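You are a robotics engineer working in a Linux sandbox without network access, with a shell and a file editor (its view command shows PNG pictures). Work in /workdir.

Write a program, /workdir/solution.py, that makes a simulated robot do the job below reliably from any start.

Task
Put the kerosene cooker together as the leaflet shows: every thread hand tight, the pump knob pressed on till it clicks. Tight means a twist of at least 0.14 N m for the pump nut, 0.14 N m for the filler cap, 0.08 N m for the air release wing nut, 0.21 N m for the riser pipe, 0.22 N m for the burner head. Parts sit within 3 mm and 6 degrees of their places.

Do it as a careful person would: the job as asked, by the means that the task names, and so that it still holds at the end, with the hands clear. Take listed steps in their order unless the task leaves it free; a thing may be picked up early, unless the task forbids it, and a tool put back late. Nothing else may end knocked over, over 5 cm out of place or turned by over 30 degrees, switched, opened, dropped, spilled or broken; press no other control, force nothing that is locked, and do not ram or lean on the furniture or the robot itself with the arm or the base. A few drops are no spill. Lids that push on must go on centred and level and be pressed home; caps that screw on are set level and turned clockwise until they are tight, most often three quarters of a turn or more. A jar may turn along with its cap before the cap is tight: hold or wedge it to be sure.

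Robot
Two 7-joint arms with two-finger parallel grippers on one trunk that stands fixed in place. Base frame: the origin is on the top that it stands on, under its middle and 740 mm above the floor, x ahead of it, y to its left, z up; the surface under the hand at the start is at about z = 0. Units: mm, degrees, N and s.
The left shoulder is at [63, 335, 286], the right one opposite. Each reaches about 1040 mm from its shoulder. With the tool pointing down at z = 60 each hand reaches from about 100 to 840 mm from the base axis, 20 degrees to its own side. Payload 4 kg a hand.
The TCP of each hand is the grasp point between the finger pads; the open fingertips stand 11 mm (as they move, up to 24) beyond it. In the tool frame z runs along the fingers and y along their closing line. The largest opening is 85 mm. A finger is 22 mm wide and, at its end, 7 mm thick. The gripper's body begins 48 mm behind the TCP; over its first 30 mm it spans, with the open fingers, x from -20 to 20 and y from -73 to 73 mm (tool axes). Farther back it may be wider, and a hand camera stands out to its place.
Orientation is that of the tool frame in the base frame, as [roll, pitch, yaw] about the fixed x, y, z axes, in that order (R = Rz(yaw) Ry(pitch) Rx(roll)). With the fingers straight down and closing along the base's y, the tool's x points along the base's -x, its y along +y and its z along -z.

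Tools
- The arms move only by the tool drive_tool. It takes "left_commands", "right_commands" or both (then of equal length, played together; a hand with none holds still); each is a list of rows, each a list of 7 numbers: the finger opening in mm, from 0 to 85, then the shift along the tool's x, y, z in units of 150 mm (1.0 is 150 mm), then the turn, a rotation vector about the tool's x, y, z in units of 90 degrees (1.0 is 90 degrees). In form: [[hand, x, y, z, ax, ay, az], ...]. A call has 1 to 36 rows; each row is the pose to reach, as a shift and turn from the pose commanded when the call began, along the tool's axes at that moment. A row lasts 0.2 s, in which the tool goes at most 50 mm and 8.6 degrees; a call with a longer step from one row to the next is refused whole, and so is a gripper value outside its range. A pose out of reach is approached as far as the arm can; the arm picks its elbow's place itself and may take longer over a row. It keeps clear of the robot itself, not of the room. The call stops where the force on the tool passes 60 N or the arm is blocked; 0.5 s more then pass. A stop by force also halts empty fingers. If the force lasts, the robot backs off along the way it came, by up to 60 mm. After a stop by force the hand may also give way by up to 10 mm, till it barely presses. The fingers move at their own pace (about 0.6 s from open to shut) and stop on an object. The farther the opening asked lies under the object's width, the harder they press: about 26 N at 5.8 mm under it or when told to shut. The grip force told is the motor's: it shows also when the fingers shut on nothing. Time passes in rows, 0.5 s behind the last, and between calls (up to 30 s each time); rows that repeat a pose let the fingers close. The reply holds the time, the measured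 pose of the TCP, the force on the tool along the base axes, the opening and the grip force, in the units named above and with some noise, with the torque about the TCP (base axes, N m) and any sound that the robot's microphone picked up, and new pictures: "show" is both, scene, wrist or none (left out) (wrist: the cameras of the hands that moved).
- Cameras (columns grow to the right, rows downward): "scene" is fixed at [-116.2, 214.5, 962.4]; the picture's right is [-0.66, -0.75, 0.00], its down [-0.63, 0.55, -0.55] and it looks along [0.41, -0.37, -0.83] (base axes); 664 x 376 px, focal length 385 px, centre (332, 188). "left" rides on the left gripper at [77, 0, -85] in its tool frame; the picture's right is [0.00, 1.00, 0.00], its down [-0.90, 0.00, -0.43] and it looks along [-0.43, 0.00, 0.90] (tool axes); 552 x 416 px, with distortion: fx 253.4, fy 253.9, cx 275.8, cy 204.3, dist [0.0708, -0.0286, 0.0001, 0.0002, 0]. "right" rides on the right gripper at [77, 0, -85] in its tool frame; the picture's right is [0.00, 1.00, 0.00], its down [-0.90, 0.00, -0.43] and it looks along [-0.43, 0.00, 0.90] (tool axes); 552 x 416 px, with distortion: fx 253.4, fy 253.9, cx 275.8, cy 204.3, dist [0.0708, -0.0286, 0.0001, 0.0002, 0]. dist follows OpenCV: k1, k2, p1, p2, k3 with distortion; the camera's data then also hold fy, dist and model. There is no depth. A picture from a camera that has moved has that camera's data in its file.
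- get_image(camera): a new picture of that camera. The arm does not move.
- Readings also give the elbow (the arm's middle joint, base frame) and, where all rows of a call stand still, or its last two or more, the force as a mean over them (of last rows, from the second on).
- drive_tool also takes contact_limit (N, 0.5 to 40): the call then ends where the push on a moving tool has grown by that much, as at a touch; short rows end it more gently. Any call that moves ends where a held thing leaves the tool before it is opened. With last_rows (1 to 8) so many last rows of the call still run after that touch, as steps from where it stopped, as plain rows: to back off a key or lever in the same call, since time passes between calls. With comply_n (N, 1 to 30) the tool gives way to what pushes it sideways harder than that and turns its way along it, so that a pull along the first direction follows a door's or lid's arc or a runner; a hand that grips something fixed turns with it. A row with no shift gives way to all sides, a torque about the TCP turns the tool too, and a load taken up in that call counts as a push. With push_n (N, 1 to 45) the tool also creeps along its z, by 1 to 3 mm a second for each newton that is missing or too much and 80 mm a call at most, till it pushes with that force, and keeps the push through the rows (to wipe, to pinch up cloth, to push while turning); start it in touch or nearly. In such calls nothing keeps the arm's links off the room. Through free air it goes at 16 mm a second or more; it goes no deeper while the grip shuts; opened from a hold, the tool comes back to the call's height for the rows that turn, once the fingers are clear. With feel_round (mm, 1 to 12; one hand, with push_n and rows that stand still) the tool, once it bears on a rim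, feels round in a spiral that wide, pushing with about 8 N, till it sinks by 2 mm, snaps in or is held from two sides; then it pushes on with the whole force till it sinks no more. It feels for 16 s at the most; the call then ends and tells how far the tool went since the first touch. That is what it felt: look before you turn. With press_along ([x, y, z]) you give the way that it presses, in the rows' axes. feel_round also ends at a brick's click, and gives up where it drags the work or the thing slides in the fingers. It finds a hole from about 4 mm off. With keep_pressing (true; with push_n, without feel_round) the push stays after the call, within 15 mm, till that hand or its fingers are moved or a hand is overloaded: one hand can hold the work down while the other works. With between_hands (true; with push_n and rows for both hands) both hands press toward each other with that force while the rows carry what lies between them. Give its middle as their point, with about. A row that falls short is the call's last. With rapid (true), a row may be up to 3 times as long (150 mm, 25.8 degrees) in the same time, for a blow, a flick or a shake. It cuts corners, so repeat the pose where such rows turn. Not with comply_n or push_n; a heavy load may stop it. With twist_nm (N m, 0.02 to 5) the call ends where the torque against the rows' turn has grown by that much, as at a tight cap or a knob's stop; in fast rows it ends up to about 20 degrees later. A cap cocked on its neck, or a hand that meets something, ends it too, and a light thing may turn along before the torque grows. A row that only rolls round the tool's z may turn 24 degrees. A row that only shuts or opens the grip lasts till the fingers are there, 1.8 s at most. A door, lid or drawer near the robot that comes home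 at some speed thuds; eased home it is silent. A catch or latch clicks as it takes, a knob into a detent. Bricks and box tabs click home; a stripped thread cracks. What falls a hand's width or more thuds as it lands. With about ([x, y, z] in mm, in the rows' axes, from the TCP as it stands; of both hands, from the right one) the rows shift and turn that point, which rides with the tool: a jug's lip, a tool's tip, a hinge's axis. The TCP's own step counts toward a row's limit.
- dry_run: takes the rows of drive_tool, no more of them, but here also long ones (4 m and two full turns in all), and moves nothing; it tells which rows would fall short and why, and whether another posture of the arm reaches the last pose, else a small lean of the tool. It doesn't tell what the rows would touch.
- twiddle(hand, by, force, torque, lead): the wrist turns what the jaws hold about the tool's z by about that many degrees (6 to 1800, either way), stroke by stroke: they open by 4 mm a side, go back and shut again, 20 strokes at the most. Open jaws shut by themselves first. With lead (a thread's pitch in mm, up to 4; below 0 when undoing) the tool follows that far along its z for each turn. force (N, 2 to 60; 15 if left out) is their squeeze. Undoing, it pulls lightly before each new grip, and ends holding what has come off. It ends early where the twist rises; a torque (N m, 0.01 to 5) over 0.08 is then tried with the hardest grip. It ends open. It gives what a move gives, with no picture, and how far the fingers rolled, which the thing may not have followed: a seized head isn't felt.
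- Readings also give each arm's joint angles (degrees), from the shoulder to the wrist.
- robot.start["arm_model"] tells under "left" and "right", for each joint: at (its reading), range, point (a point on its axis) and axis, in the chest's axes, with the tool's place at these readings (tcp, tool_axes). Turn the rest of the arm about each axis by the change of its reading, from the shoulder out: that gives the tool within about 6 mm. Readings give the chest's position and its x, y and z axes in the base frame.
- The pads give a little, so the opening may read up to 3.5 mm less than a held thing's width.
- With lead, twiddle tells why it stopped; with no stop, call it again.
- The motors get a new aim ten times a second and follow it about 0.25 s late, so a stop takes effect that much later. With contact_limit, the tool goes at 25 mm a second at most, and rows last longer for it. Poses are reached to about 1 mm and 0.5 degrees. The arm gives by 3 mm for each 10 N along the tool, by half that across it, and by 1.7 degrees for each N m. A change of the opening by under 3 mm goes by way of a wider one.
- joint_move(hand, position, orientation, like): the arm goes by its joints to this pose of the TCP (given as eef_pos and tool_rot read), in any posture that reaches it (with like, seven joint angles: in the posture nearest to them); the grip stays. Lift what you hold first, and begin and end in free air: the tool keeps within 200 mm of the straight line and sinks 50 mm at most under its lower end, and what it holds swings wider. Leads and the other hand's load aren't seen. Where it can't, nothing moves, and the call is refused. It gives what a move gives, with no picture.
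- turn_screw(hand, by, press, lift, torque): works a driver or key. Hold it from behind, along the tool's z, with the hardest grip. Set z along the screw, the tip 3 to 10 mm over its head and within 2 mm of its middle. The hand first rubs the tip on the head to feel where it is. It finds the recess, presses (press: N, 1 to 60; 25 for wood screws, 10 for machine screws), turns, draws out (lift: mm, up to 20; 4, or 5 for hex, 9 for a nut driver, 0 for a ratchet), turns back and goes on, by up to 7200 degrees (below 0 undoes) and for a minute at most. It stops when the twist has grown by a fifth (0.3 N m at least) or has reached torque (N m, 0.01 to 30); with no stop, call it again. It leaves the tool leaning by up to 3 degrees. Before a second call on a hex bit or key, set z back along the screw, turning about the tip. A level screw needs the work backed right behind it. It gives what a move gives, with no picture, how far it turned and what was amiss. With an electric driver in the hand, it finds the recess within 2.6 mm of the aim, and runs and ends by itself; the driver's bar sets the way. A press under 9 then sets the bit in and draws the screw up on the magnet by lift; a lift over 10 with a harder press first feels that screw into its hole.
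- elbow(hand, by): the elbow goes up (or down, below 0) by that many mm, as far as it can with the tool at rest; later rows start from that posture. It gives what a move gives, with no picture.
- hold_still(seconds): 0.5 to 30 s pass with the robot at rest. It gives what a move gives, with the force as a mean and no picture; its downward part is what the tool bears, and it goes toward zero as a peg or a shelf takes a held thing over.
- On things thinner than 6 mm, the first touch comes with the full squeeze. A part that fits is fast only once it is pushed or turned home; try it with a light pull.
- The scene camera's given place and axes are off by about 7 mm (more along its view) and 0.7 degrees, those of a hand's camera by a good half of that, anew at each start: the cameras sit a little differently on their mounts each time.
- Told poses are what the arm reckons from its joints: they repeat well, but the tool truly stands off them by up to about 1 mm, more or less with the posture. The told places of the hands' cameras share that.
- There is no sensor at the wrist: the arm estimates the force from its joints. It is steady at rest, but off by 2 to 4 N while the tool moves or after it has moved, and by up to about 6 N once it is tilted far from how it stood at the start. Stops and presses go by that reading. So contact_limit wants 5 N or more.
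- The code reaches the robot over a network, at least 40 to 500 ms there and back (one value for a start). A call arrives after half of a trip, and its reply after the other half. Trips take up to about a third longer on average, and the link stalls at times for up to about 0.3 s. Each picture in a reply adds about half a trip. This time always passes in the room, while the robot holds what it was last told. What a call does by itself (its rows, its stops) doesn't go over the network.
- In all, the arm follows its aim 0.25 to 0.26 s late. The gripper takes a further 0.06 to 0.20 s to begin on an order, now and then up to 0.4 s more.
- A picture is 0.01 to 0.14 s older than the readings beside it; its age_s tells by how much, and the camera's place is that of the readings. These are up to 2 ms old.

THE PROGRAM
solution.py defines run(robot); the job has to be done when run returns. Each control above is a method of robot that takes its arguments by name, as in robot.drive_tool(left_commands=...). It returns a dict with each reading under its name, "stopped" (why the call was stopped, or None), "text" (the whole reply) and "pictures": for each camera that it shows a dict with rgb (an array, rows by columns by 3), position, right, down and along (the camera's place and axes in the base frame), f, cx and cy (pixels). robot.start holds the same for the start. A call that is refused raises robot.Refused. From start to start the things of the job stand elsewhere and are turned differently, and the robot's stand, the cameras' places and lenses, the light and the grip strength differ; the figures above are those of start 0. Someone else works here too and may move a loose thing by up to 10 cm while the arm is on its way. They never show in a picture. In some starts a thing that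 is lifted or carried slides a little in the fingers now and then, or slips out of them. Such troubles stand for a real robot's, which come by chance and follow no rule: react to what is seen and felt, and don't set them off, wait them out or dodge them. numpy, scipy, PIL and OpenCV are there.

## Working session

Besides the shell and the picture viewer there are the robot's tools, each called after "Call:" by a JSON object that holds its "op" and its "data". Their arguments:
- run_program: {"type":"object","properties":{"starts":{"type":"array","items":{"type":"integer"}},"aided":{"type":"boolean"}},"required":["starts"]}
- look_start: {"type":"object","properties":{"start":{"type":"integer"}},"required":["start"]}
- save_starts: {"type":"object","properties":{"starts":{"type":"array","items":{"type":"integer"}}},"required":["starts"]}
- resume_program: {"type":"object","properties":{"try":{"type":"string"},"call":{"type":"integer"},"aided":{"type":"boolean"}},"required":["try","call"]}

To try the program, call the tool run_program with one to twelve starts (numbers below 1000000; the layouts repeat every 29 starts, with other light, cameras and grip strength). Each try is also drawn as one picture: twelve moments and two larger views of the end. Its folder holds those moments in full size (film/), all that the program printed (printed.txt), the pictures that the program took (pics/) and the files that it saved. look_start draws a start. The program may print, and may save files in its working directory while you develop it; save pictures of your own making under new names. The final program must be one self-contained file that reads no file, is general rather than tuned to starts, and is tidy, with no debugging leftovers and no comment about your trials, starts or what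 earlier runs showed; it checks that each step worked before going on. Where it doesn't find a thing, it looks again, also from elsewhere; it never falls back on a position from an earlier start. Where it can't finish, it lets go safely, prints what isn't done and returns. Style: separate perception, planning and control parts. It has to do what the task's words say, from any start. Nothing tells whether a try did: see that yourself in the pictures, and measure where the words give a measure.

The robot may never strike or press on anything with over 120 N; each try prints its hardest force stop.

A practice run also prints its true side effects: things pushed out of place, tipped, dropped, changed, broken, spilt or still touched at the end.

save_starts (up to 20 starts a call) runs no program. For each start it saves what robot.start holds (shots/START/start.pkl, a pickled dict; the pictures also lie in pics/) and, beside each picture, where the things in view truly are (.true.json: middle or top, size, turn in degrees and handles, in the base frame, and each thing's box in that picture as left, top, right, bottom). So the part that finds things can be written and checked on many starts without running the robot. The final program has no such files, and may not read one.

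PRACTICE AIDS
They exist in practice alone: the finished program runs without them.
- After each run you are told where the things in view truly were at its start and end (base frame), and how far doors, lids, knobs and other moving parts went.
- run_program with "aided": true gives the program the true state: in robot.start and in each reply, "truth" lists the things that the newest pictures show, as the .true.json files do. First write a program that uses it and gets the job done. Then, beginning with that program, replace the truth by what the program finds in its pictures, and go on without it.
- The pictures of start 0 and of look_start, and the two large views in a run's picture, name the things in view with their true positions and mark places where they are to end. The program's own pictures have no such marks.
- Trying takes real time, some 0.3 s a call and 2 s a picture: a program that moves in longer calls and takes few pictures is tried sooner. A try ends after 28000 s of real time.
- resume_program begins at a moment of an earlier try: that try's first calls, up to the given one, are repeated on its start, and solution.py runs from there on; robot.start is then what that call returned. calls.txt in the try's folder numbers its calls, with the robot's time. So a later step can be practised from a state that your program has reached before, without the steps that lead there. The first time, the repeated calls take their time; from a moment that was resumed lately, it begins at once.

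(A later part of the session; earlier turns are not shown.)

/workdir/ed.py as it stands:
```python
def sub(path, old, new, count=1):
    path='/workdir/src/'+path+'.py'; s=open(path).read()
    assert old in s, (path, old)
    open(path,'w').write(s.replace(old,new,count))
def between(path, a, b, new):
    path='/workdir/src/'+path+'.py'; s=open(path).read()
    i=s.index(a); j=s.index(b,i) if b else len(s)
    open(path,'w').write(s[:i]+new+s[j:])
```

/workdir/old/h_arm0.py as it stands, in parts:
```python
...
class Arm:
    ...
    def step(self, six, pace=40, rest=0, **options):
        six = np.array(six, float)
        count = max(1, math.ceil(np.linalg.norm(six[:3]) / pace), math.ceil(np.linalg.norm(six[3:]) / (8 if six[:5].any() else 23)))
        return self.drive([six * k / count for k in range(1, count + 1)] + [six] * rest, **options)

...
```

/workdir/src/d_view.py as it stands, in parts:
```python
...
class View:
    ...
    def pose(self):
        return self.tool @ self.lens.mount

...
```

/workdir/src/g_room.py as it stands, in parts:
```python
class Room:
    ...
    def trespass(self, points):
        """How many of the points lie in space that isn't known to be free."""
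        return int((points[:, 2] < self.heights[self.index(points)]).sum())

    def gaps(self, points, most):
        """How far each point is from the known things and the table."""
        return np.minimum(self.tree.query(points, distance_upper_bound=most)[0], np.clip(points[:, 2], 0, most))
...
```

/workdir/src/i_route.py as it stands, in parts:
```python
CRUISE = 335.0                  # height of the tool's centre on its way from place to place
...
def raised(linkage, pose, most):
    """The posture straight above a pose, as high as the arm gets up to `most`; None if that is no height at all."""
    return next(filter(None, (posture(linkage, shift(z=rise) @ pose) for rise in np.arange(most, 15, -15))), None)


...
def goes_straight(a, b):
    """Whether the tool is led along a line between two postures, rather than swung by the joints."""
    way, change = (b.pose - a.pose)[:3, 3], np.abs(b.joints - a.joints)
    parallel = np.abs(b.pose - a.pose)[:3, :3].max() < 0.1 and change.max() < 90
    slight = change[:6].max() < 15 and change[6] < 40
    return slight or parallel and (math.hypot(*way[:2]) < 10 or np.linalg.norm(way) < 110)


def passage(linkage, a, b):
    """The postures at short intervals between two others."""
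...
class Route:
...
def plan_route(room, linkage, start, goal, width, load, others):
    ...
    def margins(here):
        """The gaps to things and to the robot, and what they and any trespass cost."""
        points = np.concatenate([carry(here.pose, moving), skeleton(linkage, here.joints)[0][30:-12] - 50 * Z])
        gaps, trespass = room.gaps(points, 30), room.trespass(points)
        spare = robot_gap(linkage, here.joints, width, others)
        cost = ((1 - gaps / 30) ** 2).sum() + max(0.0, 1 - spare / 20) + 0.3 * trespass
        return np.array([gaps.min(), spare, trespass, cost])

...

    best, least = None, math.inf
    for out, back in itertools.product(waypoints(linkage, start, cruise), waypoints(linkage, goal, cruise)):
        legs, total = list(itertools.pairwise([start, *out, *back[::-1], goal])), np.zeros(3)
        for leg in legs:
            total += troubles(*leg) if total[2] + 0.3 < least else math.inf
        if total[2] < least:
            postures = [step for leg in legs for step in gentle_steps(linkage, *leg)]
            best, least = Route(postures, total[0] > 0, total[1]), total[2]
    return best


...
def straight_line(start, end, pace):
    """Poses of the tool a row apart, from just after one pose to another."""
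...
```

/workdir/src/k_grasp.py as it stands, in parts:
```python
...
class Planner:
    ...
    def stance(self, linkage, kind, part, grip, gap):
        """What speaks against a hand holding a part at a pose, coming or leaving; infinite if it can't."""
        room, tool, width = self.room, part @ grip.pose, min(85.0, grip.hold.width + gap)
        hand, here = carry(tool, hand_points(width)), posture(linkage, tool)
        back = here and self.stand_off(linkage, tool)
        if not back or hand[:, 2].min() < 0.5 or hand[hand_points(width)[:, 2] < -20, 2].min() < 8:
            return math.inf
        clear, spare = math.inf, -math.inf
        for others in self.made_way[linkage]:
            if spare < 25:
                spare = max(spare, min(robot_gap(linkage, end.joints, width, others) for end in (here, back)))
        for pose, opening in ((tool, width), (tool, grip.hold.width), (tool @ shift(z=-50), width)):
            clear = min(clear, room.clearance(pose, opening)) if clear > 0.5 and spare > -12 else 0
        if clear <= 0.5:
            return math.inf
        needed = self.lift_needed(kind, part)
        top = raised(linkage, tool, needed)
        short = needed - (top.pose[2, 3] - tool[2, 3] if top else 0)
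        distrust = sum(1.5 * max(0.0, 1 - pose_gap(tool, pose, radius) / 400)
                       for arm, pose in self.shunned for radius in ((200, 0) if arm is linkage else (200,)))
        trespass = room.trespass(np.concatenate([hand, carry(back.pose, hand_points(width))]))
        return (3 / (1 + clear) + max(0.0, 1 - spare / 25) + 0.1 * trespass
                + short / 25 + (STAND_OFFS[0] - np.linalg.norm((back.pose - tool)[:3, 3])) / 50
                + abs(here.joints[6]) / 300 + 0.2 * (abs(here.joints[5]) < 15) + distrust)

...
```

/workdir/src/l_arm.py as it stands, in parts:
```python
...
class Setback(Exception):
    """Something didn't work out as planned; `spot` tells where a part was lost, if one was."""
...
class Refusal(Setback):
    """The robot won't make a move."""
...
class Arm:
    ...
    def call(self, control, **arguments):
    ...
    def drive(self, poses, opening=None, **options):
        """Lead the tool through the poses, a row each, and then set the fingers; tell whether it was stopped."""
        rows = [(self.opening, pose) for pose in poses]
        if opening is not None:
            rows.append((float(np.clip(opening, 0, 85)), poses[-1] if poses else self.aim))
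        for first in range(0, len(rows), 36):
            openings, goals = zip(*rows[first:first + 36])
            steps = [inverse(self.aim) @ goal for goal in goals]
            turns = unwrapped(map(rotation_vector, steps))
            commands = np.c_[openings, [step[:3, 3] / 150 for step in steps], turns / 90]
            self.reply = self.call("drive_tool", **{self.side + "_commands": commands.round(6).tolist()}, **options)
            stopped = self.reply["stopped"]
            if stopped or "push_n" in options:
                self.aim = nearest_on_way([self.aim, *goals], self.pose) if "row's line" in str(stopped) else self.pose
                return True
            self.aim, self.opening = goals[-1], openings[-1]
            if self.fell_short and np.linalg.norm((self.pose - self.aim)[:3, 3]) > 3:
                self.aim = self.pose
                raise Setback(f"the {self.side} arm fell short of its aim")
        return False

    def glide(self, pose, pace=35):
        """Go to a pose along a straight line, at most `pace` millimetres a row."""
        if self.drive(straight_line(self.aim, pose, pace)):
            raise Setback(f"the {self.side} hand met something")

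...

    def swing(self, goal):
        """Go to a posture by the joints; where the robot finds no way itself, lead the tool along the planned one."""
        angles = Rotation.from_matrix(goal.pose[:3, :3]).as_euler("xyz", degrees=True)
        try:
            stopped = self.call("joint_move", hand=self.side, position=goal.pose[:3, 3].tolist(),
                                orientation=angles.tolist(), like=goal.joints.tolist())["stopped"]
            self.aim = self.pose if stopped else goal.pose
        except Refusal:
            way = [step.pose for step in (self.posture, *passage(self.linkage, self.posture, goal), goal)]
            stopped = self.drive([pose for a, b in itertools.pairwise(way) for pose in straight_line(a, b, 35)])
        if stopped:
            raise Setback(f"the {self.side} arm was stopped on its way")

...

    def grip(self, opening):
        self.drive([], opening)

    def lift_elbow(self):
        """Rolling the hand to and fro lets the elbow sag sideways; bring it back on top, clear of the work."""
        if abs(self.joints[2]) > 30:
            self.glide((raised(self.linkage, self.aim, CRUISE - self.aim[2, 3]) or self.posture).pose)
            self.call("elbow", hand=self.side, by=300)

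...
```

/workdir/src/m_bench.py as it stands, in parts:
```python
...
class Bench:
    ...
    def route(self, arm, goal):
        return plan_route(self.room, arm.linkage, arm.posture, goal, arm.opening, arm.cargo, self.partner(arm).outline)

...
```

```bash
cd /workdir; cat > e.py <<'E'
from ed import *
between('l_arm','    def swing(self, goal):','    def grip(self, opening):','''    def swing(self, goal, insist=True):
        """Go to a posture by the joints; where the robot finds no way itself, one may insist on the planned one."""
        angles = Rotation.from_matrix(goal.pose[:3, :3]).as_euler("xyz", degrees=True)
        try:
            stopped = self.call("joint_move", hand=self.side, position=goal.pose[:3, 3].tolist(),
                                orientation=angles.tolist(), like=goal.joints.tolist())["stopped"]
            self.aim = self.pose if stopped else goal.pose
        except Refusal:
            if not insist:
                raise
            way = [step.pose for step in (self.posture, *passage(self.linkage, self.posture, goal), goal)]
            stopped = self.drive([pose for a, b in itertools.pairwise(way) for pose in straight_line(a, b, 35)])
        if stopped:
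            raise Setback(f"the {self.side} arm was stopped on its way")

    def lead(self, goal):
        """Go to a posture along a straight line, or by the joints if the robot is in its own way."""
        try:
            self.glide(goal.pose)
        except Refusal:
            self.swing(goal, insist=False)

    def follow(self, route):
        for goal in route.postures:
            if goes_straight(self.posture, goal):
                self.lead(goal)
            else:
                self.swing(goal, insist=bool(self.load) or not route.ends_tight)

''')
sub('l_arm','raise Setback(f"the {self.side} arm fell short','raise Refusal(f"the {self.side} arm fell short')
sub('l_arm','''self.glide((raised(self.linkage, self.aim, CRUISE - self.aim[2, 3]) or self.posture).pose)''','''self.lead(raised(self.linkage, self.aim, CRUISE - self.aim[2, 3]) or self.posture)''')
sub('i_route','''known to be free


def plan_route''','''known to be free
    ends_tight: bool    # at its end the arm has no room to spare toward the rest of the robot


def plan_route''')
sub('i_route','Route(postures, total[0] > 0, total[1]), total[2]','Route(postures, total[0] > 0, total[1], margins(goal)[1] < 3), total[2]')
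sub('k_grasp','''max(0.0, 1 - spare / 25) + 0.1 * trespass''','''max(0.0, 1 - spare / 25) + max(0.0, -spare / 5) + 0.1 * trespass''')
E
python e.py; cat ed.py; grep -n "def grip" -B3 -A3 src/l_arm.py; for r in 119 120; do grep -n "SETBACK\|==\|SEARCH" runs/028_start$r/log.txt | cut -c1-200; done
```

```text
def sub(path, old, new, count=1):
    path='/workdir/src/'+path+'.py'; s=open(path).read()
    assert old in s, (path, old)
    open(path,'w').write(s.replace(old,new,count))
def between(path, a, b, new):
    path='/workdir/src/'+path+'.py'; s=open(path).read()
    i=s.index(a); j=s.index(b,i) if b else len(s)
    open(path,'w').write(s[:i]+new+s[j:])
143-            else:
144-                self.swing(goal, insist=bool(self.load) or not route.ends_tight)
145-
146:    def grip(self, opening):
147-        self.drive([], opening)
148-
149-    def lift_elbow(self):
48: 240.7 #63 == fibre washer cpu 47 mem 300 04:07:11
67: 282.6 #86 == pump plunger cpu 51 mem 300 04:08:23
84: 315.1 #103 == air release wing nut cpu 55 mem 300 04:09:16
130: 563.5 #182 == filler cap cpu 64 mem 300 04:15:24
153: 654.4 #216 == pump nut cpu 68 mem 301 04:18:07
191: 799.1 #273 == pump knob cpu 77 mem 301 04:22:13
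210: 836.2 #294 == riser pipe cpu 80 mem 301 04:23:07
258:1008.4 #378 == priming dish cpu 91 mem 341 04:27:33
275:1051.8 #400 == burner head cpu 95 mem 438 04:28:40
300:1147.3 #436 == inner burner cap cpu 100 mem 438 04:31:53
325:1219.6 #468 SETBACK the right arm refused a move (it found no way there; nothing moved) None call<swing<follow<travel<approach<take
369:1345.0 #538 SETBACK it doesn't go on None insert<mount
417:1472.0 #615 SETBACK it doesn't go on None insert<mount
420:1483.3 #621 SETBACK it slipped out of the fingers [ 578.1 -557.9   76.6] call<drive<glide<set_down<put_back
421:1483.3 #621 SEARCH inner burner cap [ 578.1 -557.9   76.6]
447:1582.7 #655 SETBACK it slipped out of the fingers [537.9 203.   72.9] call<swing<follow<travel<approach<set_down
448:1582.7 #655 SEARCH inner burner cap [537.9 203.   72.9]
488:1733.3 #699 SETBACK the left arm refused a move (it found no way there; nothing moved) None call<swing<follow<travel<approach<set_down
522:1824.1 #740 == outer burner cap cpu 200 mem 438 04:49:01
535:1847.4 #752 SETBACK it slipped out of the fingers [ 278.5 -311.6  224.7] call<swing<follow<travel<approach<align<insert<mou
536:1847.4 #752 SEARCH outer burner cap [ 278.5 -311.6  224.7]
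571:1988.3 #792 SETBACK the left arm refused a move (it found no way there; nothing moved) None call<swing<follow<travel<approach<set_down
592:2042.8 #817 == cooker leg cpu 240 mem 438 04:53:59
609:2073.6 #834 == cooker leg cpu 243 mem 438 04:54:44
626:2108.2 #852 == cooker leg cpu 248 mem 438 04:55:34
639:2144.3 #867 SETBACK this grip can't seat it None align<insert<mount
652:2185.7 #892 SETBACK it isn't where it was seen [140.8 112.7 105.2] confirm<take
653:2185.7 #892 SEARCH cooker leg [140.8 112.7 105.2]
681:2263.7 #922 == cooker leg cpu 277 mem 438 04:58:33
698:2299.1 #940 == pan support cpu 282 mem 438 04:59:17
52: 265.9 #68 == fibre washer cpu 56 mem 331 04:09:35
69: 297.7 #86 == pump plunger cpu 59 mem 331 04:10:25
86: 327.1 #103 == air release wing nut cpu 63 mem 331 04:11:08
115: 469.4 #156 == filler cap cpu 66 mem 331 04:14:32
140: 578.4 #198 == pump nut cpu 71 mem 331 04:17:34
176: 714.6 #254 == pump knob cpu 78 mem 331 04:21:30
196: 792.9 #280 SETBACK the right arm refused a move (it found no way there; nothing moved) None call<swing<follow<travel<approach<set_down
197: 801.0 #281 SETBACK the right arm refused a move (it found no way there; nothing moved) None call<swing<follow<travel<approach<set_down
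203: 825.0 #289 SETBACK the right arm has no free way None travel<approach<take
206: 827.5 #290 SETBACK the right arm has no free way None travel<approach<take
209: 830.4 #291 SETBACK the right arm has no free way None travel<approach<take
212: 833.2 #292 SETBACK the right arm has no free way None travel<approach<take
215: 836.4 #293 SETBACK the right arm has no free way None travel<approach<take
218: 840.4 #294 SETBACK the right arm has no free way None travel<approach<take
228: 885.3 #308 SETBACK the left arm refused a move (it found no way there; nothing moved) None call<swing<follow<travel<approach<set_down
250: 945.3 #337 == riser pipe cpu 120 mem 331 04:26:40
283:1066.8 #399 == priming dish cpu 125 mem 331 04:30:14
301:1102.9 #420 == burner head cpu 129 mem 389 04:31:12
325:1193.1 #455 == inner burner cap cpu 134 mem 389 04:33:51
342:1231.0 #475 == outer burner cap cpu 138 mem 389 04:34:33
359:1263.1 #493 == cooker leg cpu 141 mem 389 04:35:14
377:1299.5 #512 == cooker leg cpu 145 mem 389 04:36:00
394:1335.0 #531 == cooker leg cpu 151 mem 389 04:36:52
412:1371.6 #549 == cooker leg cpu 155 mem 389 04:37:39
429:1403.0 #566 == pan support cpu 161 mem 389 04:38:23
```

```bash
cd /workdir; sed -n 300,521p runs/028_start119/log.txt | grep -v "find_cooker" | cut -c1-190
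```

```text
1147.3 #436 == inner burner cap cpu 100 mem 438 04:31:53
1147.3 #436   plan ('R', np.float64(26.6), 'lean 75', (array([ 574.8, -569.1,   13.5]), 90)) 3.6s
1161.5 #439   went right [ 275.  -546.6  147.5] 1 tres 0.0 [-33.   9.   1. 134.  23.  30. 108.]
1163.5 #441   find_again v77 urner cap q0.53 n290 [ 276.5 -579.1   13.4] t89.0 moved [ 0.  -0.   0.1]  1.9s
1163.5 #441   find_again v77 urner cap q0.55 n95 [ 276.5 -582.1   13.4] t89.8 moved [ 0.1 -3.   0.1]  0.6s
1163.5 #441   followed urner cap q0.53 n290 [ 276.5 -579.1   13.4] t89.0 3
1168.2 #443   find_again v78 urner cap q0.53 n383 [ 276.6 -578.8   13.4] t91.5 moved [0.1 0.2 0. ]  2.5s
1168.2 #443   followed urner cap q0.53 n383 [ 276.6 -578.8   13.4] t91.5 4
1173.4 #444   probe 10 False left 0.3 part  [2.3, 0.8, 0.5]
1176.3 #446   lifted 26.4 30.4 [-9.   0.  20.7]
1180.0 #447   went right [ 581.8 -556.9   76.1] 1 tres 0.0 [-16.  50.  -0.  74.  17.  60.  66.]
1180.7 #448   find_in_hand v79 q0.72 n58 d[-0.3 -0.  -0.2] r[ 0. -0. -0.] at [ 579.6 -559.9   58.7]  0.2s
1184.1 #450   probe 6 True left 7.3 part [ 575.8 -568.9   13.9] [-0.6, -0.1, 1.3]
1186.5 #452   plan ('R', np.float64(10.6), 'lean 58', (array([ 580., -560.,    0.]), 0)) 1.3s
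1189.8 #453   went right [ 622.  -487.3  129.2] 1 tres 0.0 [-1. 57.  1. 55. 27. 85. 55.]
1191.6 #455   find_again v80 urner cap q0.57 n63 [ 579.4 -559.3   13.6] t90.1 moved [-0.6  0.7  0.1]  0.5s
1191.6 #455   followed urner cap q0.57 n63 [ 579.4 -559.3   13.6] t90.1 1
1194.3 #457   find_again v81 urner cap q0.66 n148 [ 578.9 -560.    13. ] t90.8 moved [-0.5 -0.8 -0.5]  1.0s
1194.3 #457   followed urner cap q0.66 n148 [ 578.9 -560.    13. ] t90.8 2
1198.0 #458   probe 10 False left 0.7 part  [1.7, 1.1, 0.4]
1200.9 #460   lifted 26.7 30.2 [-18.7  -0.   28. ]
1213.4 #463   went right [ 566.1 -560.    75.7] 3 tres 49.0 [-44.  50.  -1. 128.  44. -56.  -1.]
1214.2 #464   find_in_hand v82 q0.79 n70 d[ 0.5 -0.2  3.6] r[ 0.  12.7  0. ] at [ 581.2 -560.    53.5]  0.2s
1217.3 #466   probe 6 True left 8.4 part [ 581.  -559.8    0.7] [-0.6, -4.5, 2.0]
1219.6 #468   plan ('R', np.float64(2.4), 'lean 0', None) 1.1s
1219.6 #468 SETBACK the right arm refused a move (it found no way there; nothing moved) None call<swing<follow<travel<approach<take
1231.5 #470   went right [ 580.  -560.   152.6] 1 tres 32.0 [-35.  45. -21.  72.  16.  66. -17.]
1233.3 #472   find_again v83 urner cap q0.71 n63 [ 579.  -558.4   10.5] t0.0 moved [-1.   1.6 -0. ]  0.2s
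1233.3 #472   followed urner cap q0.71 n63 [ 579.  -558.4   10.5] t0.0 1
1235.6 #474   find_again v84 urner cap q0.65 n151 [ 579.  -558.3   10.5] t0.0 moved [0.  0.1 0. ]  0.3s
1235.6 #474   followed urner cap q0.65 n151 [ 579.  -558.3   10.5] t0.0 2
1238.6 #475   probe 10 False left 0.6 part  [-0.6, -1.5, 3.4]
1241.7 #477   lifted 26.7 30.4 [-0.4 -0.  32.6]
1249.2 #480   went right [ 151.7 -161.8  250.7] 3 tres 0.0 [ 58. -13.  -2. 128.  -0.  64.   4.]
1250.0 #481   find_in_hand v85 q0.76 n58 d[ 0.  -0.  -1.9] r[0. 0. 0.] at [ 151.6 -162.2  230.4]  0.2s
1252.5 #483   find_in_hand v86 q0.75 n58 d[-0.  0. -0.] r[ 0.  0. -0.] at [ 151.7 -161.6  211.1]  0.2s
1254.9 #485   probe 6 True left 21.8 part [ 152.1 -162.5  195.7] [-1.2, -1.1, 2.4]
1257.7 #488   probe 6 True left 22.2 part [ 150.9 -164.1  195.9] [-0.9, -1.7, 2.2]
1260.4 #491   probe 6 True left 21.8 part [ 153.1 -161.2  195.7] [-0.2, -0.4, 1.0]
1263.2 #494   probe 6 True left 21.8 part [ 150.1 -166.   195.7] [-0.3, -0.5, 2.4]
1265.9 #497   probe 6 True left 22.0 part [ 153.4 -159.2  195.8] [0.2, 0.3, 0.9]
1269.7 #500   went right [ 152.1 -161.8  248.8] 2 tres 0.0 [ 55. -12.  -4. 129.  -1.  64.   6.]
1270.5 #501   find_in_hand v87 q0.80 n58 d[ 0. -0.  0.] r[-0.  0.  0.] at [ 151.9 -163.   228.9]  0.2s
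1273.0 #503   find_in_hand v88 q0.79 n58 d[-0.  0. -0.] r[ 0.  0. -0.] at [ 151.6 -162.1  210.5]  0.2s
1275.6 #505   probe 6 True left 21.5 part [ 152.7 -162.3  195.5] [-0.3, -0.5, 1.9]
1278.3 #508   probe 6 True left 21.6 part [ 151.7 -163.9  195.6] [0.1, -1.0, 1.6]
1281.0 #511   probe 6 True left 21.4 part [ 152.8 -160.5  195.5] [-0.4, -0.6, 1.4]
1283.7 #514   probe 6 True left 21.6 part [ 151.  -165.1  195.6] [-0.9, 0.4, 0.0]
1286.4 #517   probe 6 True left 21.8 part [ 153.9 -159.   195.7] [-0.6, -1.2, 2.4]
1291.7 #520   went right [ 152.1 -162.   248.8] 2 tres 0.0 [ 58. -12.  -2. 129.  -0.  64.   4.]
1292.5 #521   find_in_hand v89 q0.76 n59 d[-0.1  0.  -0.1] r[-0.  0. -0.] at [ 152.  -162.8  228.9]  0.2s
1295.0 #523   find_in_hand v90 q0.75 n59 d[-0.  0. -0.] r[-0. -0. -0.] at [ 152.3 -161.3  210.7]  0.2s
1297.5 #525   probe 6 True left 21.8 part [ 151.9 -161.9  195.7] [1.5, -1.1, 1.5]
1314.7 #526   felt [ 150.4 -161.8  226.2] {'stopped': None, "right joints allow a turn about the tool's z of": [190.0, -180.0], 'the right tool went since the first touch': [-1.4, -0.3, 0.0]
1315.8 #527   probe 6 True left 21.7 part [ 150.5 -162.2  195.7] [-0.1, 0.1, 2.6]
1319.6 #530   went right [ 152.2 -161.7  248.7] 2 tres 0.0 [ 55. -12.  -5. 128.  -1.  64.   6.]
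1320.4 #531   find_in_hand v91 q0.77 n59 d[-0. -0. -0.] r[0. 0. 0.] at [ 151.1 -162.3  228.5]  0.2s
1323.0 #533   find_in_hand v92 q0.75 n59 d[-0.  0. -0.] r[ 0.  0. -0.] at [ 151.6 -161.9  210.7]  0.2s
1325.7 #535   probe 6 True left 22.5 part [ 152.8 -162.4  195.9] [0.7, -0.2, 1.2]
1342.8 #536   felt [ 152.9 -162.2  226.4] {'stopped': None, "right joints allow a turn about the tool's z of": [250.0, -180.0], 'the right tool went since the first touch': [0.1, -0.4, 0.0]}
1344.0 #537   probe 6 True left 21.6 part [ 152.2 -163.6  195.6] [0.0, -0.1, 2.0]
1345.0 #538 SETBACK it doesn't go on None insert<mount
1351.5 #541   went right [ 579.4 -558.4   75.6] 3 tres 0.0 [-24.  48.   0.  78.  -0.  55.  -6.]
1352.3 #542   find_in_hand v93 q0.74 n59 d[0.1 0.  0.1] r[-0. -0. -0.] at [ 579.5 -558.4   55.1]  0.2s
1355.3 #544   probe 6 True left 8.8 part [ 579.  -558.2    1.8] [0.8, -0.5, 2.9]
1357.7 #546   plan ('R', np.float64(4.1), 'lean 0', None) 1.2s
1360.2 #547   went right [ 579.  -558.3  152.6] 1 tres 0.0 [-24.  42.   1.  74.  -0.  64.  -6.]
1361.9 #549   find_again v94 urner cap q0.75 n63 [ 579.  -558.    10.5] t0.0 moved [0.  0.2 0. ]  0.2s
1361.9 #549   followed urner cap q0.75 n63 [ 579.  -558.    10.5] t0.0 1
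1364.2 #551   find_again v95 urner cap q0.73 n151 [ 578.6 -557.7   10.5] t0.0 moved [-0.4  0.3  0. ]  0.3s
1364.2 #551   followed urner cap q0.73 n151 [ 578.6 -557.7   10.5] t0.0 2
1367.3 #552   probe 10 False left 0.6 part  [1.0, 0.0, 2.2]
1370.2 #554   lifted 26.1 27.2 [ 0.7 -0.  31.9]
1378.1 #557   went right [ 151.5 -161.9  250. ] 3 tres 0.0 [  56.  -12.   -4.  128.   -1.   64. -100.]
1378.9 #558   find_in_hand v96 q0.73 n58 d[ 0.  -0.  -1.1] r[ 0. -0. -0.] at [ 151.8 -162.3  229.8]  0.2s
1381.5 #560   find_in_hand v97 q0.85 n58 d[ 0.  0. -0.] r[-0. -0.  0.] at [ 152.2 -161.8  210.1]  0.2s
1384.0 #562   probe 6 True left 21.3 part [ 150.8 -161.9  194.9] [0.9, -0.7, 2.5]
1386.7 #565   probe 6 True left 21.3 part [ 149.7 -161.2  194.8] [0.6, -1.7, 2.2]
1389.3 #568   probe 6 True left 21.1 part [ 152.7 -163.   194.8] [-0.1, -0.5, 3.0]
1392.0 #571   probe 6 True left 21.1 part [ 148.  -159.7  194.9] [-1.7, 0.8, 0.1]
1394.8 #574   probe 6 True left 21.2 part [ 154.1 -164.2  195. ] [0.4, 0.8, 1.9]
1398.5 #577   went right [ 151.1 -161.5  248.8] 2 tres 0.0 [  54.  -12.   -5.  128.   -1.   64. -100.]
1399.3 #578   find_in_hand v98 q0.76 n58 d[-0. -0. -0.] r[ 0. -0. -0.] at [ 151.2 -162.1  228.5]  0.2s
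1401.8 #580   find_in_hand v99 q0.83 n58 d[ 0. -0. -0.] r[ 0. -0. -0.] at [ 151.7 -161.7  210. ]  0.2s
1404.3 #582   probe 6 True left 21.5 part [ 152.1 -162.3  194.9] [-0.3, -0.7, 2.7]
1407.0 #585   probe 6 True left 21.3 part [ 150.5 -160.9  194.9] [0.8, 1.6, 0.4]
1409.8 #588   probe 6 True left 21.3 part [ 153.7 -163.2  195. ] [-1.9, -0.3, 4.0]
1412.6 #591   probe 6 True left 20.4 part [ 149.4 -159.7  194.9] [-0.7, -1.0, 0.5]
1415.2 #594   probe 6 True left 21.1 part [ 154.8 -164.6  194.9] [-0.4, 0.2, 0.7]
1418.9 #597   went right [ 151.3 -161.7  248.8] 2 tres 0.0 [ 52. -12.  -6. 128.  -2.  64. -99.]
1419.7 #598   find_in_hand v100 q0.77 n58 d[-0.  0. -0.] r[-0. -0.  0.] at [ 152.3 -162.3  228.8]  0.2s
1422.2 #600   find_in_hand v101 q0.82 n58 d[ 0.  0. -0.] r[-0. -0.  0.] at [ 151.8 -162.3  210.3]  0.2s
1424.8 #602   probe 6 True left 21.3 part [ 151.9 -161.6  195. ] [-0.2, -0.4, 1.6]
1442.0 #603   felt [ 149.8 -161.3  225.5] {'stopped': None, "right joints allow a turn about the tool's z of": [80.0, -350.0], 'the right tool went since the first touch': [-1.5, 0.0, 0.0]}
1443.1 #604   probe 6 True left 20.8 part [ 150.2 -162.3  194.8] [0.5, -0.1, 2.1]
1446.8 #607   went right [ 151.2 -161.6  248.8] 2 tres 0.0 [ 50. -13.  -9. 128.  -2.  64. -98.]
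1447.5 #608   find_in_hand v102 q0.73 n58 d[-0.  0. -0.] r[-0. -0.  0.] at [ 150.7 -162.3  228.6]  0.2s
1450.1 #610   find_in_hand v103 q0.83 n58 d[ 0. -0. -0.] r[-0. -0. -0.] at [ 152.  -162.1  211.1]  0.2s
1452.7 #612   probe 6 True left 20.4 part [ 152.2 -161.6  195. ] [1.8, -0.9, -0.3]
1469.9 #613   felt [ 150.9 -161.7  225.6] {'stopped': None, "right joints allow a turn about the tool's z of": [80.0, -350.0], 'the right tool went since the first touch': [-1.0, -0.6, 0.0]}
1471.0 #614   probe 6 True left 21.0 part [ 151.3 -162.   195. ] [0.5, -0.2, 2.6]
1472.0 #615 SETBACK it doesn't go on None insert<mount
1479.5 #618   went right [ 577.9 -557.4   75.7] 3 tres 0.0 [-24.  48.   0.  78.  -0.  54.  -6.]
1480.3 #619   find_in_hand v104 q0.75 n58 d[-0.2  0.  -0.1] r[-0. -0.  0.] at [ 578.4 -558.2   55.7]  0.1s
1483.3 #621 SETBACK it slipped out of the fingers [ 578.1 -557.9   76.6] call<drive<glide<set_down<put_back
1483.3 #621 SEARCH inner burner cap [ 578.1 -557.9   76.6]
1485.8 #622   went right [ 578.1 -557.9  210. ] 1 tres 0.0 [-24.  39.  -1.  68.   1.  73.  -0.]
1494.7 #625   went right [ 578.1 -557.9  210. ] 1 tres 0.0 [ -23.   39.    2.   68.   -1.   73. -119.]
1495.4 #626   small 0.6s 
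      urner cap q0.80 n171 [ 582.7 -557.2   10.4] t180.0
1495.4 #626   plan ('R', np.float64(17.7), 'lean 145', (array([ 480. , -180. ,   20.9]), 180)) 13.8s
1519.9 #627   went right [ 543.5 -489.3  125.5] 1 tres 0.0 [ -1.  32.  -1. 115.  68.  33.  62.]
1522.5 #629   find_again v107 urner cap q0.61 n97 [ 582.5 -556.3   10.4] t180.0 moved [-0.2  0.9 -0. ]  0.5s
1522.5 #629   followed urner cap q0.61 n97 [ 582.5 -556.3   10.4] t180.0 1
1525.1 #631   find_again v108 urner cap q0.65 n232 [ 582.7 -556.5   10.4] t180.0 moved [ 0.2 -0.2 -0. ]  0.3s
1525.1 #631   followed urner cap q0.65 n232 [ 582.7 -556.5   10.4] t180.0 2
1528.1 #632   probe 10 False left 0.5 part  [-0.5, -1.2, -0.1]
1531.0 #634   lifted 26.1 30.1 [-3.9  0.  10.6]
1534.2 #635   went right [ 472.  -175.4   72.4] 1 tres 1.0 [ 42.  37.  -1. 124.  79.  34.  34.]
1535.0 #636   find_in_hand v109 q0.62 n107 d[-0.1  0.  -0.1] r[ 0.  0. -0.] at [ 480.  -180.4   55.4]  0.2s
1538.3 #638   probe 6 True left 6.5 part [ 480.6 -179.4   20.9] [-0.2, -2.1, 0.4]
1541.2 #640   plan ('L', np.float64(28.6), 'lean 122', (array([335.2, 109.1,  13.5]), 90)) 5.6s
1551.7 #641   went right [ 319.8 -180.   335. ] 1 tres 0.0 [ 33.  -1.   3. 102.   0.  79.  -0.]
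1562.1 #644   went left [450.  -68.2  87. ] 3 tres 6.0 [ 20.  49.  -5. 124.  54. -51.  -4.]
1564.0 #646   find_again v110 urner cap q0.61 n102 [ 480.3 -179.5   10.4] t180.0 moved [ 0.3  0.5 -0. ]  0.6s
1564.0 #646   followed urner cap q0.61 n102 [ 480.3 -179.5   10.4] t180.0 1
1566.7 #648   find_again v111 urner cap q0.63 n254 [ 480.7 -179.6   10.4] t180.0 moved [ 0.4 -0.1 -0. ]  0.3s
1566.7 #648   followed urner cap q0.63 n254 [ 480.7 -179.6   10.4] t180.0 2
1569.5 #649   probe 10 False left 0.6 part  [1.1, 0.8, -2.5]
1572.6 #651   lifted 26.7 30.2 [ 5.6  0.  12.8]
1581.7 #654 HEARD thud
1582.7 #655 SETBACK it slipped out of the fingers [537.9 203.   72.9] call<swing<follow<travel<approach<set_down
1582.7 #655 SEARCH inner burner cap [537.9 203.   72.9]
1586.0 #656   went left [537.9 203.  210. ] 1 tres 0.0 [14. 30. -2. 85.  1. 65. -0.]
1595.1 #659   went left [537.9 203.  210. ] 1 tres 0.0 [  16.   30.    2.   85.   -1.   65. -119.]
1595.9 #660   small 0.6s 
      urner cap q0.29 n46 [501.  348.9  13.5] t91.1
1598.5 #661   went left [501.  348.9 130. ] 1 tres 0.0 [  -1.   30.    2.  102.   -1.   48. -118.]
1599.3 #662   find_again v114 urner cap q0.26 n118 [499.  344.2  13.6] t90.1 moved [-2.1 -4.6  0.1]  0.6s
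1606.7 #663   went left [501.  348.9 130. ] 1 tres 0.0 [ -3.  30.  -0. 102.   0.  48.  -0.]
1607.5 #664   find_again v115 urner cap q0.17 n190 [504.8 357.8  13.8] t86.2 moved [3.8 9.  0.3]  1.1s
1607.5 #664   scrutiny urner cap q0.29 n46 [501.  348.9  13.5] t91.1 -> None None 
1607.5 #664   small 0.4s
1617.6 #665   went left [516.  216.3 315. ] 1 tres 0.0 [  14.   22.    1.   77.   -0.   81. -150.]
1634.6 #667   went left [516.  216.3 315. ] 1 tres 0.0 [ 12.  22.  -2.  77.   1.  80. 149.]
1643.8 #669   went left [516.  216.3 315. ] 1 tres 0.0 [15. 22.  2. 77. -1. 81.  1.]
1649.6 #671   went left [516.  216.3 315. ] 1 tres 0.0 [ 15.  22.   1.  77.  -1.  81. -79.]
1659.3 #673   went left [516.  216.3 315. ] 1 tres 0.0 [13. 22. -2. 77.  1. 81. 79.]
1660.1 #674   small 5.3s 
      urner cap q0.47 n156 [452.9 421.7  10.5] t180.0
1668.5 #675   went left [452.9 421.7 130. ] 1 tres 0.0 [-14.  26.  -1. 110.   0.  44. 120.]
1669.3 #676   find_again v121 urner cap q0.67 n119 [452.4 422.   10.5] t180.0 moved [-0.6  0.3  0. ]  0.2s
1669.3 #676   scrutiny urner cap q0.47 n156 [452.9 421.7  10.5] t180.0 -> urner cap q0.67 n119 [452.4 422.   10.5] t180.0 1 
1669.3 #676   plan ('L', np.float64(16.1), 'lean 165', (array([620. , 420. ,  20.9]), 180)) 14.0s
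1689.9 #677   went left [486.5 422.  142.6] 1 tres 0.0 [-10.  38.   0.  87.   2.  70.  10.]
1691.9 #679   find_again v122 urner cap q0.69 n226 [452.5 422.4  10.3] t180.0 moved [ 0.1  0.3 -0.2]  0.3s
1691.9 #679   followed urner cap q0.69 n226 [452.5 422.4  10.3] t180.0 2
1694.3 #681   find_again v123 urner cap q0.73 n377 [452.6 422.5  10. ] t180.0 moved [ 0.1  0.1 -0.3]  0.4s
1694.3 #681   followed urner cap q0.73 n377 [452.6 422.5  10. ] t180.0 3
1697.4 #682   probe 10 False left 0.6 part  [2.7, 0.7, 0.8]
1700.5 #684   lifted 26.7 30.8 [-1.4  0.   6.6]
1703.2 #685   went left [623.  420.   71.9] 1 tres 0.0 [-8. 60.  1. 55.  1. 81.  8.]
1704.0 #686   find_in_hand v124 q0.71 n118 d[-0.3  0.  -0.1] r[-0. -0.  0.] at [619.7 420.1  55.2]  0.2s
1707.4 #688   probe 6 True left 7.4 part [620.3 420.1  20.9] [2.3, -0.1, 0.3]
1710.1 #690   plan ('L', np.float64(28.7), 'lean 130', (array([620. , 409.5,  13.5]), 90)) 4.3s
1723.3 #692   went left [546.5 346.5 102.2] 2 tres 0.0 [  29.   40.    5.  125.   96.   43. -161.]
1725.0 #694   find_again v125 urner cap q0.80 n107 [620.8 419.3  10.5] t180.0 moved [ 0.8 -0.7 -0. ]  0.2s
1725.0 #694   followed urner cap q0.80 n107 [620.8 419.3  10.5] t180.0 1
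1727.3 #696   find_again v126 urner cap q0.79 n261 [620.6 419.5  10.5] t180.0 moved [-0.3  0.2  0. ]  0.3s
1727.3 #696   followed urner cap q0.79 n261 [620.6 419.5  10.5] t180.0 2
1730.5 #697   probe 10 False left 0.8 part  [-0.6, -0.9, -1.3]
1733.3 #699   lifted 26.7 30.2 [ 4.5  0.  12. ]
1733.3 #699 SETBACK the left arm refused a move (it found no way there; nothing moved) None call<swing<follow<travel<approach<set_down
1743.7 #701   went left [620.  405.3  70.5] 1 tres 0.0 [  5.  57. -15.  78.  55.  71.  45.]
1744.5 #702   find_in_hand v127 q0.66 n151 d[-0.2 -0.1 -0.3] r[ 0. -0.  0.] at [620.4 420.   58.9]  0.2s
1748.1 #704   probe 6 True left 7.5 part [619.4 408.8  14.5] [1.3, 0.0, -0.4]
1750.7 #706   plan ('L', np.float64(41.1), 'lean 58', None) 1.5s
1761.4 #708   went left [620.  503.9 129.2] 2 tres 414.0 [-32.  59.  -1.  52. -26.  87. 126.]
1763.2 #710   find_again v128 urner cap q0.48 n68 [623.8 420.1  13.6] t89.5 moved [3.8 0.1 0.1]  0.5s
1763.2 #710   followed urner cap q0.48 n68 [623.8 420.1  13.6] t89.5 1
1765.9 #712   find_again v129 urner cap q0.59 n165 [623.8 419.9  13.9] t89.0 moved [ 0.  -0.1  0.3]  1.1s
1765.9 #712   followed urner cap q0.59 n165 [623.8 419.9  13.9] t89.0 2
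1769.5 #713   probe 10 False left 0.8 part  [2.1, -0.2, -0.8]
1772.8 #715   lifted 26.7 30.5 [18.9 -0.  28.1]
1775.2 #716   went right [ 360. -330.  335.] 1 tres 0.0 [ 17.  -2.  17. 103.   0.  78.  -0.]
1788.2 #718   went left [ 160.6 -151.4  249. ] 2 tres 0.0 [ 42.  28.  -6. 114. -71.  60. -45.]
1789.0 #719   find_in_hand v130 q0.68 n89 d[-6.1 -0.1 14.4] r[ 0.  -4.6  0. ] at [ 142.2 -173.1  226.5]  0.2s
1792.8 #721   went left [ 163.8 -138.2  253.5] 2 tres 0.0 [ 47.  18.  -2. 124. -80.  48. -49.]
1793.5 #722   find_in_hand v131 q0.72 n86 d[  5.4   0.  -10.3] r[ 0.  10.1 -0. ] at [ 156.8 -153.2  230.1]  0.2s
1796.8 #724   went left [ 161.  -143.4  248.6] 2 tres 0.0 [ 44.  25.  -2. 129. -94.  57. -30.]
1797.5 #725   find_in_hand v132 q0.79 n88 d[ 1.8 -0.1 -5.4] r[ 0.  -5.2 -0. ] at [ 153.8 -156.5  229.2]  0.2s
1802.0 #727   went left [ 160.  -153.5  248.9] 2 tres 0.0 [ 44.  28.  -3. 113. -72.  62. -45.]
1802.8 #728   find_in_hand v133 q0.65 n90 d[ 0.2 -0.1  0.1] r[ 0. -0. -0.] at [ 151.6 -162.4  228.2]  0.2s
1805.3 #730   find_in_hand v134 q0.65 n90 d[ 0.  -0.1  0. ] r[ 0. -0. -0.] at [ 152.  -161.9  210.3]  0.2s
1809.3 #732   probe 6 True left 9.4 part [ 152.1 -160.8  183.4] [3.9, 1.5, -0.6]
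1812.6 #735   find_on_cooker v135 urner cap q0.39 n71 [ 152.  -161.4  193. ] t0.6 d[ 0.  -0.   1.7]  0.1s
1816.7 #736   went right [ 357. -627.  335.] 1 tres 0.0 [-44.  15.   1.  84.  -0.  82.   0.]
1822.2 #738   went left [ 151.7 -161.8  271.9] 2 tres 0.0 [77. 28. -4. 77.  2. 76. -1.]
1824.1 #740   find_on_cooker v136 urner cap q0.55 n151 [ 152.3 -161.3  191.4] t0.3 d[-0.1  0.5 -0.1]  0.1s
```

```bash
cd /workdir; sed -n 176,240p runs/028_start120/log.txt | grep -v "find_cooker" | cut -c1-190
```

```text
 714.6 #254 == pump knob cpu 78 mem 331 04:21:30
 714.6 #254   plan ('R', np.float64(14.4), 'lean 122', (array([ 580. , -342.5,   13. ]), 90)) 13.1s
 747.1 #257   went right [ 493.3 -451.3   86.8] 1 tres 0.0 [   2.   71.    4.   53.   23.  108. -152.]
 749.1 #259   find_again v55 pump knob q0.62 n108 [ 393.1 -509.4   12.5] t180.0 moved [ 0.1 -0.2 -0. ]  0.4s
 749.1 #259   followed pump knob q0.62 n108 [ 393.1 -509.4   12.5] t180.0 1
 751.6 #261   find_again v56 pump knob q0.64 n266 [ 393.  -509.4   12.4] t180.0 moved [-0.1 -0.  -0.1]  0.2s
 751.6 #261   followed pump knob q0.64 n266 [ 393.  -509.4   12.4] t180.0 2
 754.6 #262   probe 10 False left 0.3 part  [-1.3, 1.7, -1.1]
 757.1 #264   lifted 26.0 33.5 [ 9.2  0.  11. ]
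 765.9 #266   went right [ 580.  -340.5   72.2] 2 tres 0.0 [-20.  50.  -2.  84. -33.  61. -51.]
 766.7 #267   find_in_hand v57 q0.64 n178 d[ 0.4 -0.   0.3] r[0. 0. 0.] at [ 580.1 -330.1   57.6]  0.3s
 770.0 #269   probe 6 True left 6.4 part [ 579.9 -342.8   12.9] [-2.0, 0.1, 1.0]
 772.1 #271   plan ('R', np.float64(8.9), 'lean 58', (array([ 580., -330.,    0.]), 0)) 1.9s
 782.4 #273   went right [ 580.  -248.1  128.8] 2 tres 0.0 [25. 48. -0. 76. 30. 74. 52.]
 784.1 #275   find_again v58 pump knob q0.43 n86 [ 580.6 -329.4   12.7] t90.9 moved [ 0.6  0.6 -0.3]  0.4s
 784.1 #275   followed pump knob q0.43 n86 [ 580.6 -329.4   12.7] t90.9 1
 786.6 #277   find_again v59 pump knob q0.47 n193 [ 580.5 -329.8   12.6] t91.1 moved [-0.1 -0.4 -0.1]  0.7s
 786.6 #277   followed pump knob q0.47 n193 [ 580.5 -329.8   12.6] t91.1 2
 790.1 #278   probe 10 False left 0.7 part  [-1.5, -0.5, -2.2]
 792.9 #280   lifted 26.0 37.3 [-18.5  -0.   28.3]
 792.9 #280 SETBACK the right arm refused a move (it found no way there; nothing moved) None call<swing<follow<travel<approach<set_down
 801.0 #281 SETBACK the right arm refused a move (it found no way there; nothing moved) None call<swing<follow<travel<approach<set_down
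 814.2 #283   went right [ 567.7 -322.9   75.7] 3 tres 0.0 [ 26.  50.   0. 132. -55. -59.  -2.]
 815.0 #284   find_in_hand v60 q0.84 n95 d[-0.7 -0.1 -0.6] r[ 0. -0. -0.] at [ 579.5 -329.3   57. ]  0.2s
 818.3 #286   probe 6 True left 6.0 part [ 580.2 -330.7   -0.7] [-0.8, -1.5, 2.2]
 820.5 #288   plan ('R', np.float64(0.5), 'lean 0', None) 0.5s
 825.0 #289   went left [210.1 589.8 335. ] 1 tres 0.0 [-47.  -2.  13. 103.   0.  78.  -0.]
 825.0 #289 SETBACK the right arm has no free way None travel<approach<take
 825.0 #289   plan ('R', np.float64(1.8), 'lean 0', None) 0.5s
 827.5 #290   went left [210.1 589.8 335. ] 1 tres 0.0 [-47.  -2.  13. 103.   0.  78.  -0.]
 827.5 #290 SETBACK the right arm has no free way None travel<approach<take
 827.5 #290   plan ('R', np.float64(2.9), 'lean 0', None) 0.9s
 830.4 #291   went left [210.1 589.8 335. ] 1 tres 0.0 [-47.  -2.  13. 103.   0.  78.  -0.]
 830.4 #291 SETBACK the right arm has no free way None travel<approach<take
 830.4 #291   plan ('R', np.float64(4.2), 'lean 0', None) 0.8s
 833.2 #292   went left [210.1 589.8 335. ] 1 tres 0.0 [-47.  -2.  13. 103.   0.  78.  -0.]
 833.2 #292 SETBACK the right arm has no free way None travel<approach<take
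 833.2 #292   plan ('R', np.float64(5.6), 'lean 0', None) 1.2s
 836.4 #293   went left [210.1 589.8 335. ] 1 tres 0.0 [-47.  -2.  13. 103.   0.  78.  -0.]
 836.4 #293 SETBACK the right arm has no free way None travel<approach<take
 836.4 #293   plan ('R', np.float64(6.8), 'lean 0', None) 2.2s
 840.4 #294   went left [210.1 589.8 335. ] 1 tres 0.0 [-47.  -2.  13. 103.   0.  78.  -0.]
 840.4 #294 SETBACK the right arm has no free way None travel<approach<take
 840.4 #294   plan ('L', np.float64(7.5), 'lean 35', (array([560., 350.,   0.]), 0)) 3.3s
 853.3 #296   went right [ 360.1 -330.   335. ] 2 tres 0.0 [  4.  -1.   4. 103.   0.  78.   0.]
 862.0 #299   went left [ 580.  -253.6  133. ] 3 tres 0.0 [ 36.  60.  -5.  50. -29.  51.  67.]
 863.5 #301   find_again v61 pump knob q0.64 n73 [ 582.1 -330.4   12.5] t0.0 moved [ 2.1 -0.4 -0. ]  0.2s
 863.5 #301   followed pump knob q0.64 n73 [ 582.1 -330.4   12.5] t0.0 1
 865.9 #303   find_again v62 pump knob q0.72 n169 [ 581.8 -330.7   12.4] t0.0 moved [-0.3 -0.3 -0.1]  0.1s
 865.9 #303   followed pump knob q0.72 n169 [ 581.8 -330.7   12.4] t0.0 2
 869.0 #304   probe 10 False left 1.1 part  [-0.6, -0.8, -0.2]
 871.5 #306   lifted 25.6 33.2 [-14.8  -0.   32.4]
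 885.3 #308 SETBACK the left arm refused a move (it found no way there; nothing moved) None call<swing<follow<travel<approach<set_down
 902.0 #311   went left [554.4 346.8  80. ] 3 tres 13.0 [ 44.  43.  46. 126.  39.  -8. -84.]
 902.8 #312   find_in_hand v63 q0.64 n74 d[0.4 0.1 0.3] r[-0.  0. -0.] at [560.8 349.2  57.3]  0.2s
 905.9 #314   probe 6 True left 7.6 part [559.4 350.5   0.5] [-1.1, -1.1, 1.1]
 908.1 #316   plan ('L', np.float64(0.5), 'lean 0', None) 0.5s
 917.1 #319   went left [560.  350.  152.6] 1 tres 0.0 [-2. 34.  0. 89.  0. 57.  2.]
 918.8 #321   find_again v64 pump knob q0.63 n77 [559.2 350.8  12.5] t0.0 moved [-0.8  0.8 -0. ]  0.1s
 918.8 #321   followed pump knob q0.63 n77 [559.2 350.8  12.5] t0.0 1
 921.0 #323   find_again v65 pump knob q0.69 n188 [559.2 350.6  12.4] t0.0 moved [-0.  -0.2 -0. ]  0.1s
 921.0 #323   followed pump knob q0.69 n188 [559.2 350.6  12.4] t0.0 2
 923.8 #324   probe 10 False left 1.0 part  [0.5, 0.1, -3.0]
 926.7 #326   lifted 26.0 29.5 [-0.6 -0.  32.1]
 932.7 #328   went left [350.9  33.1 215. ] 2 tres 0.0 [ 45.  20.  -1. 100.   0.  60.  -2.]
```

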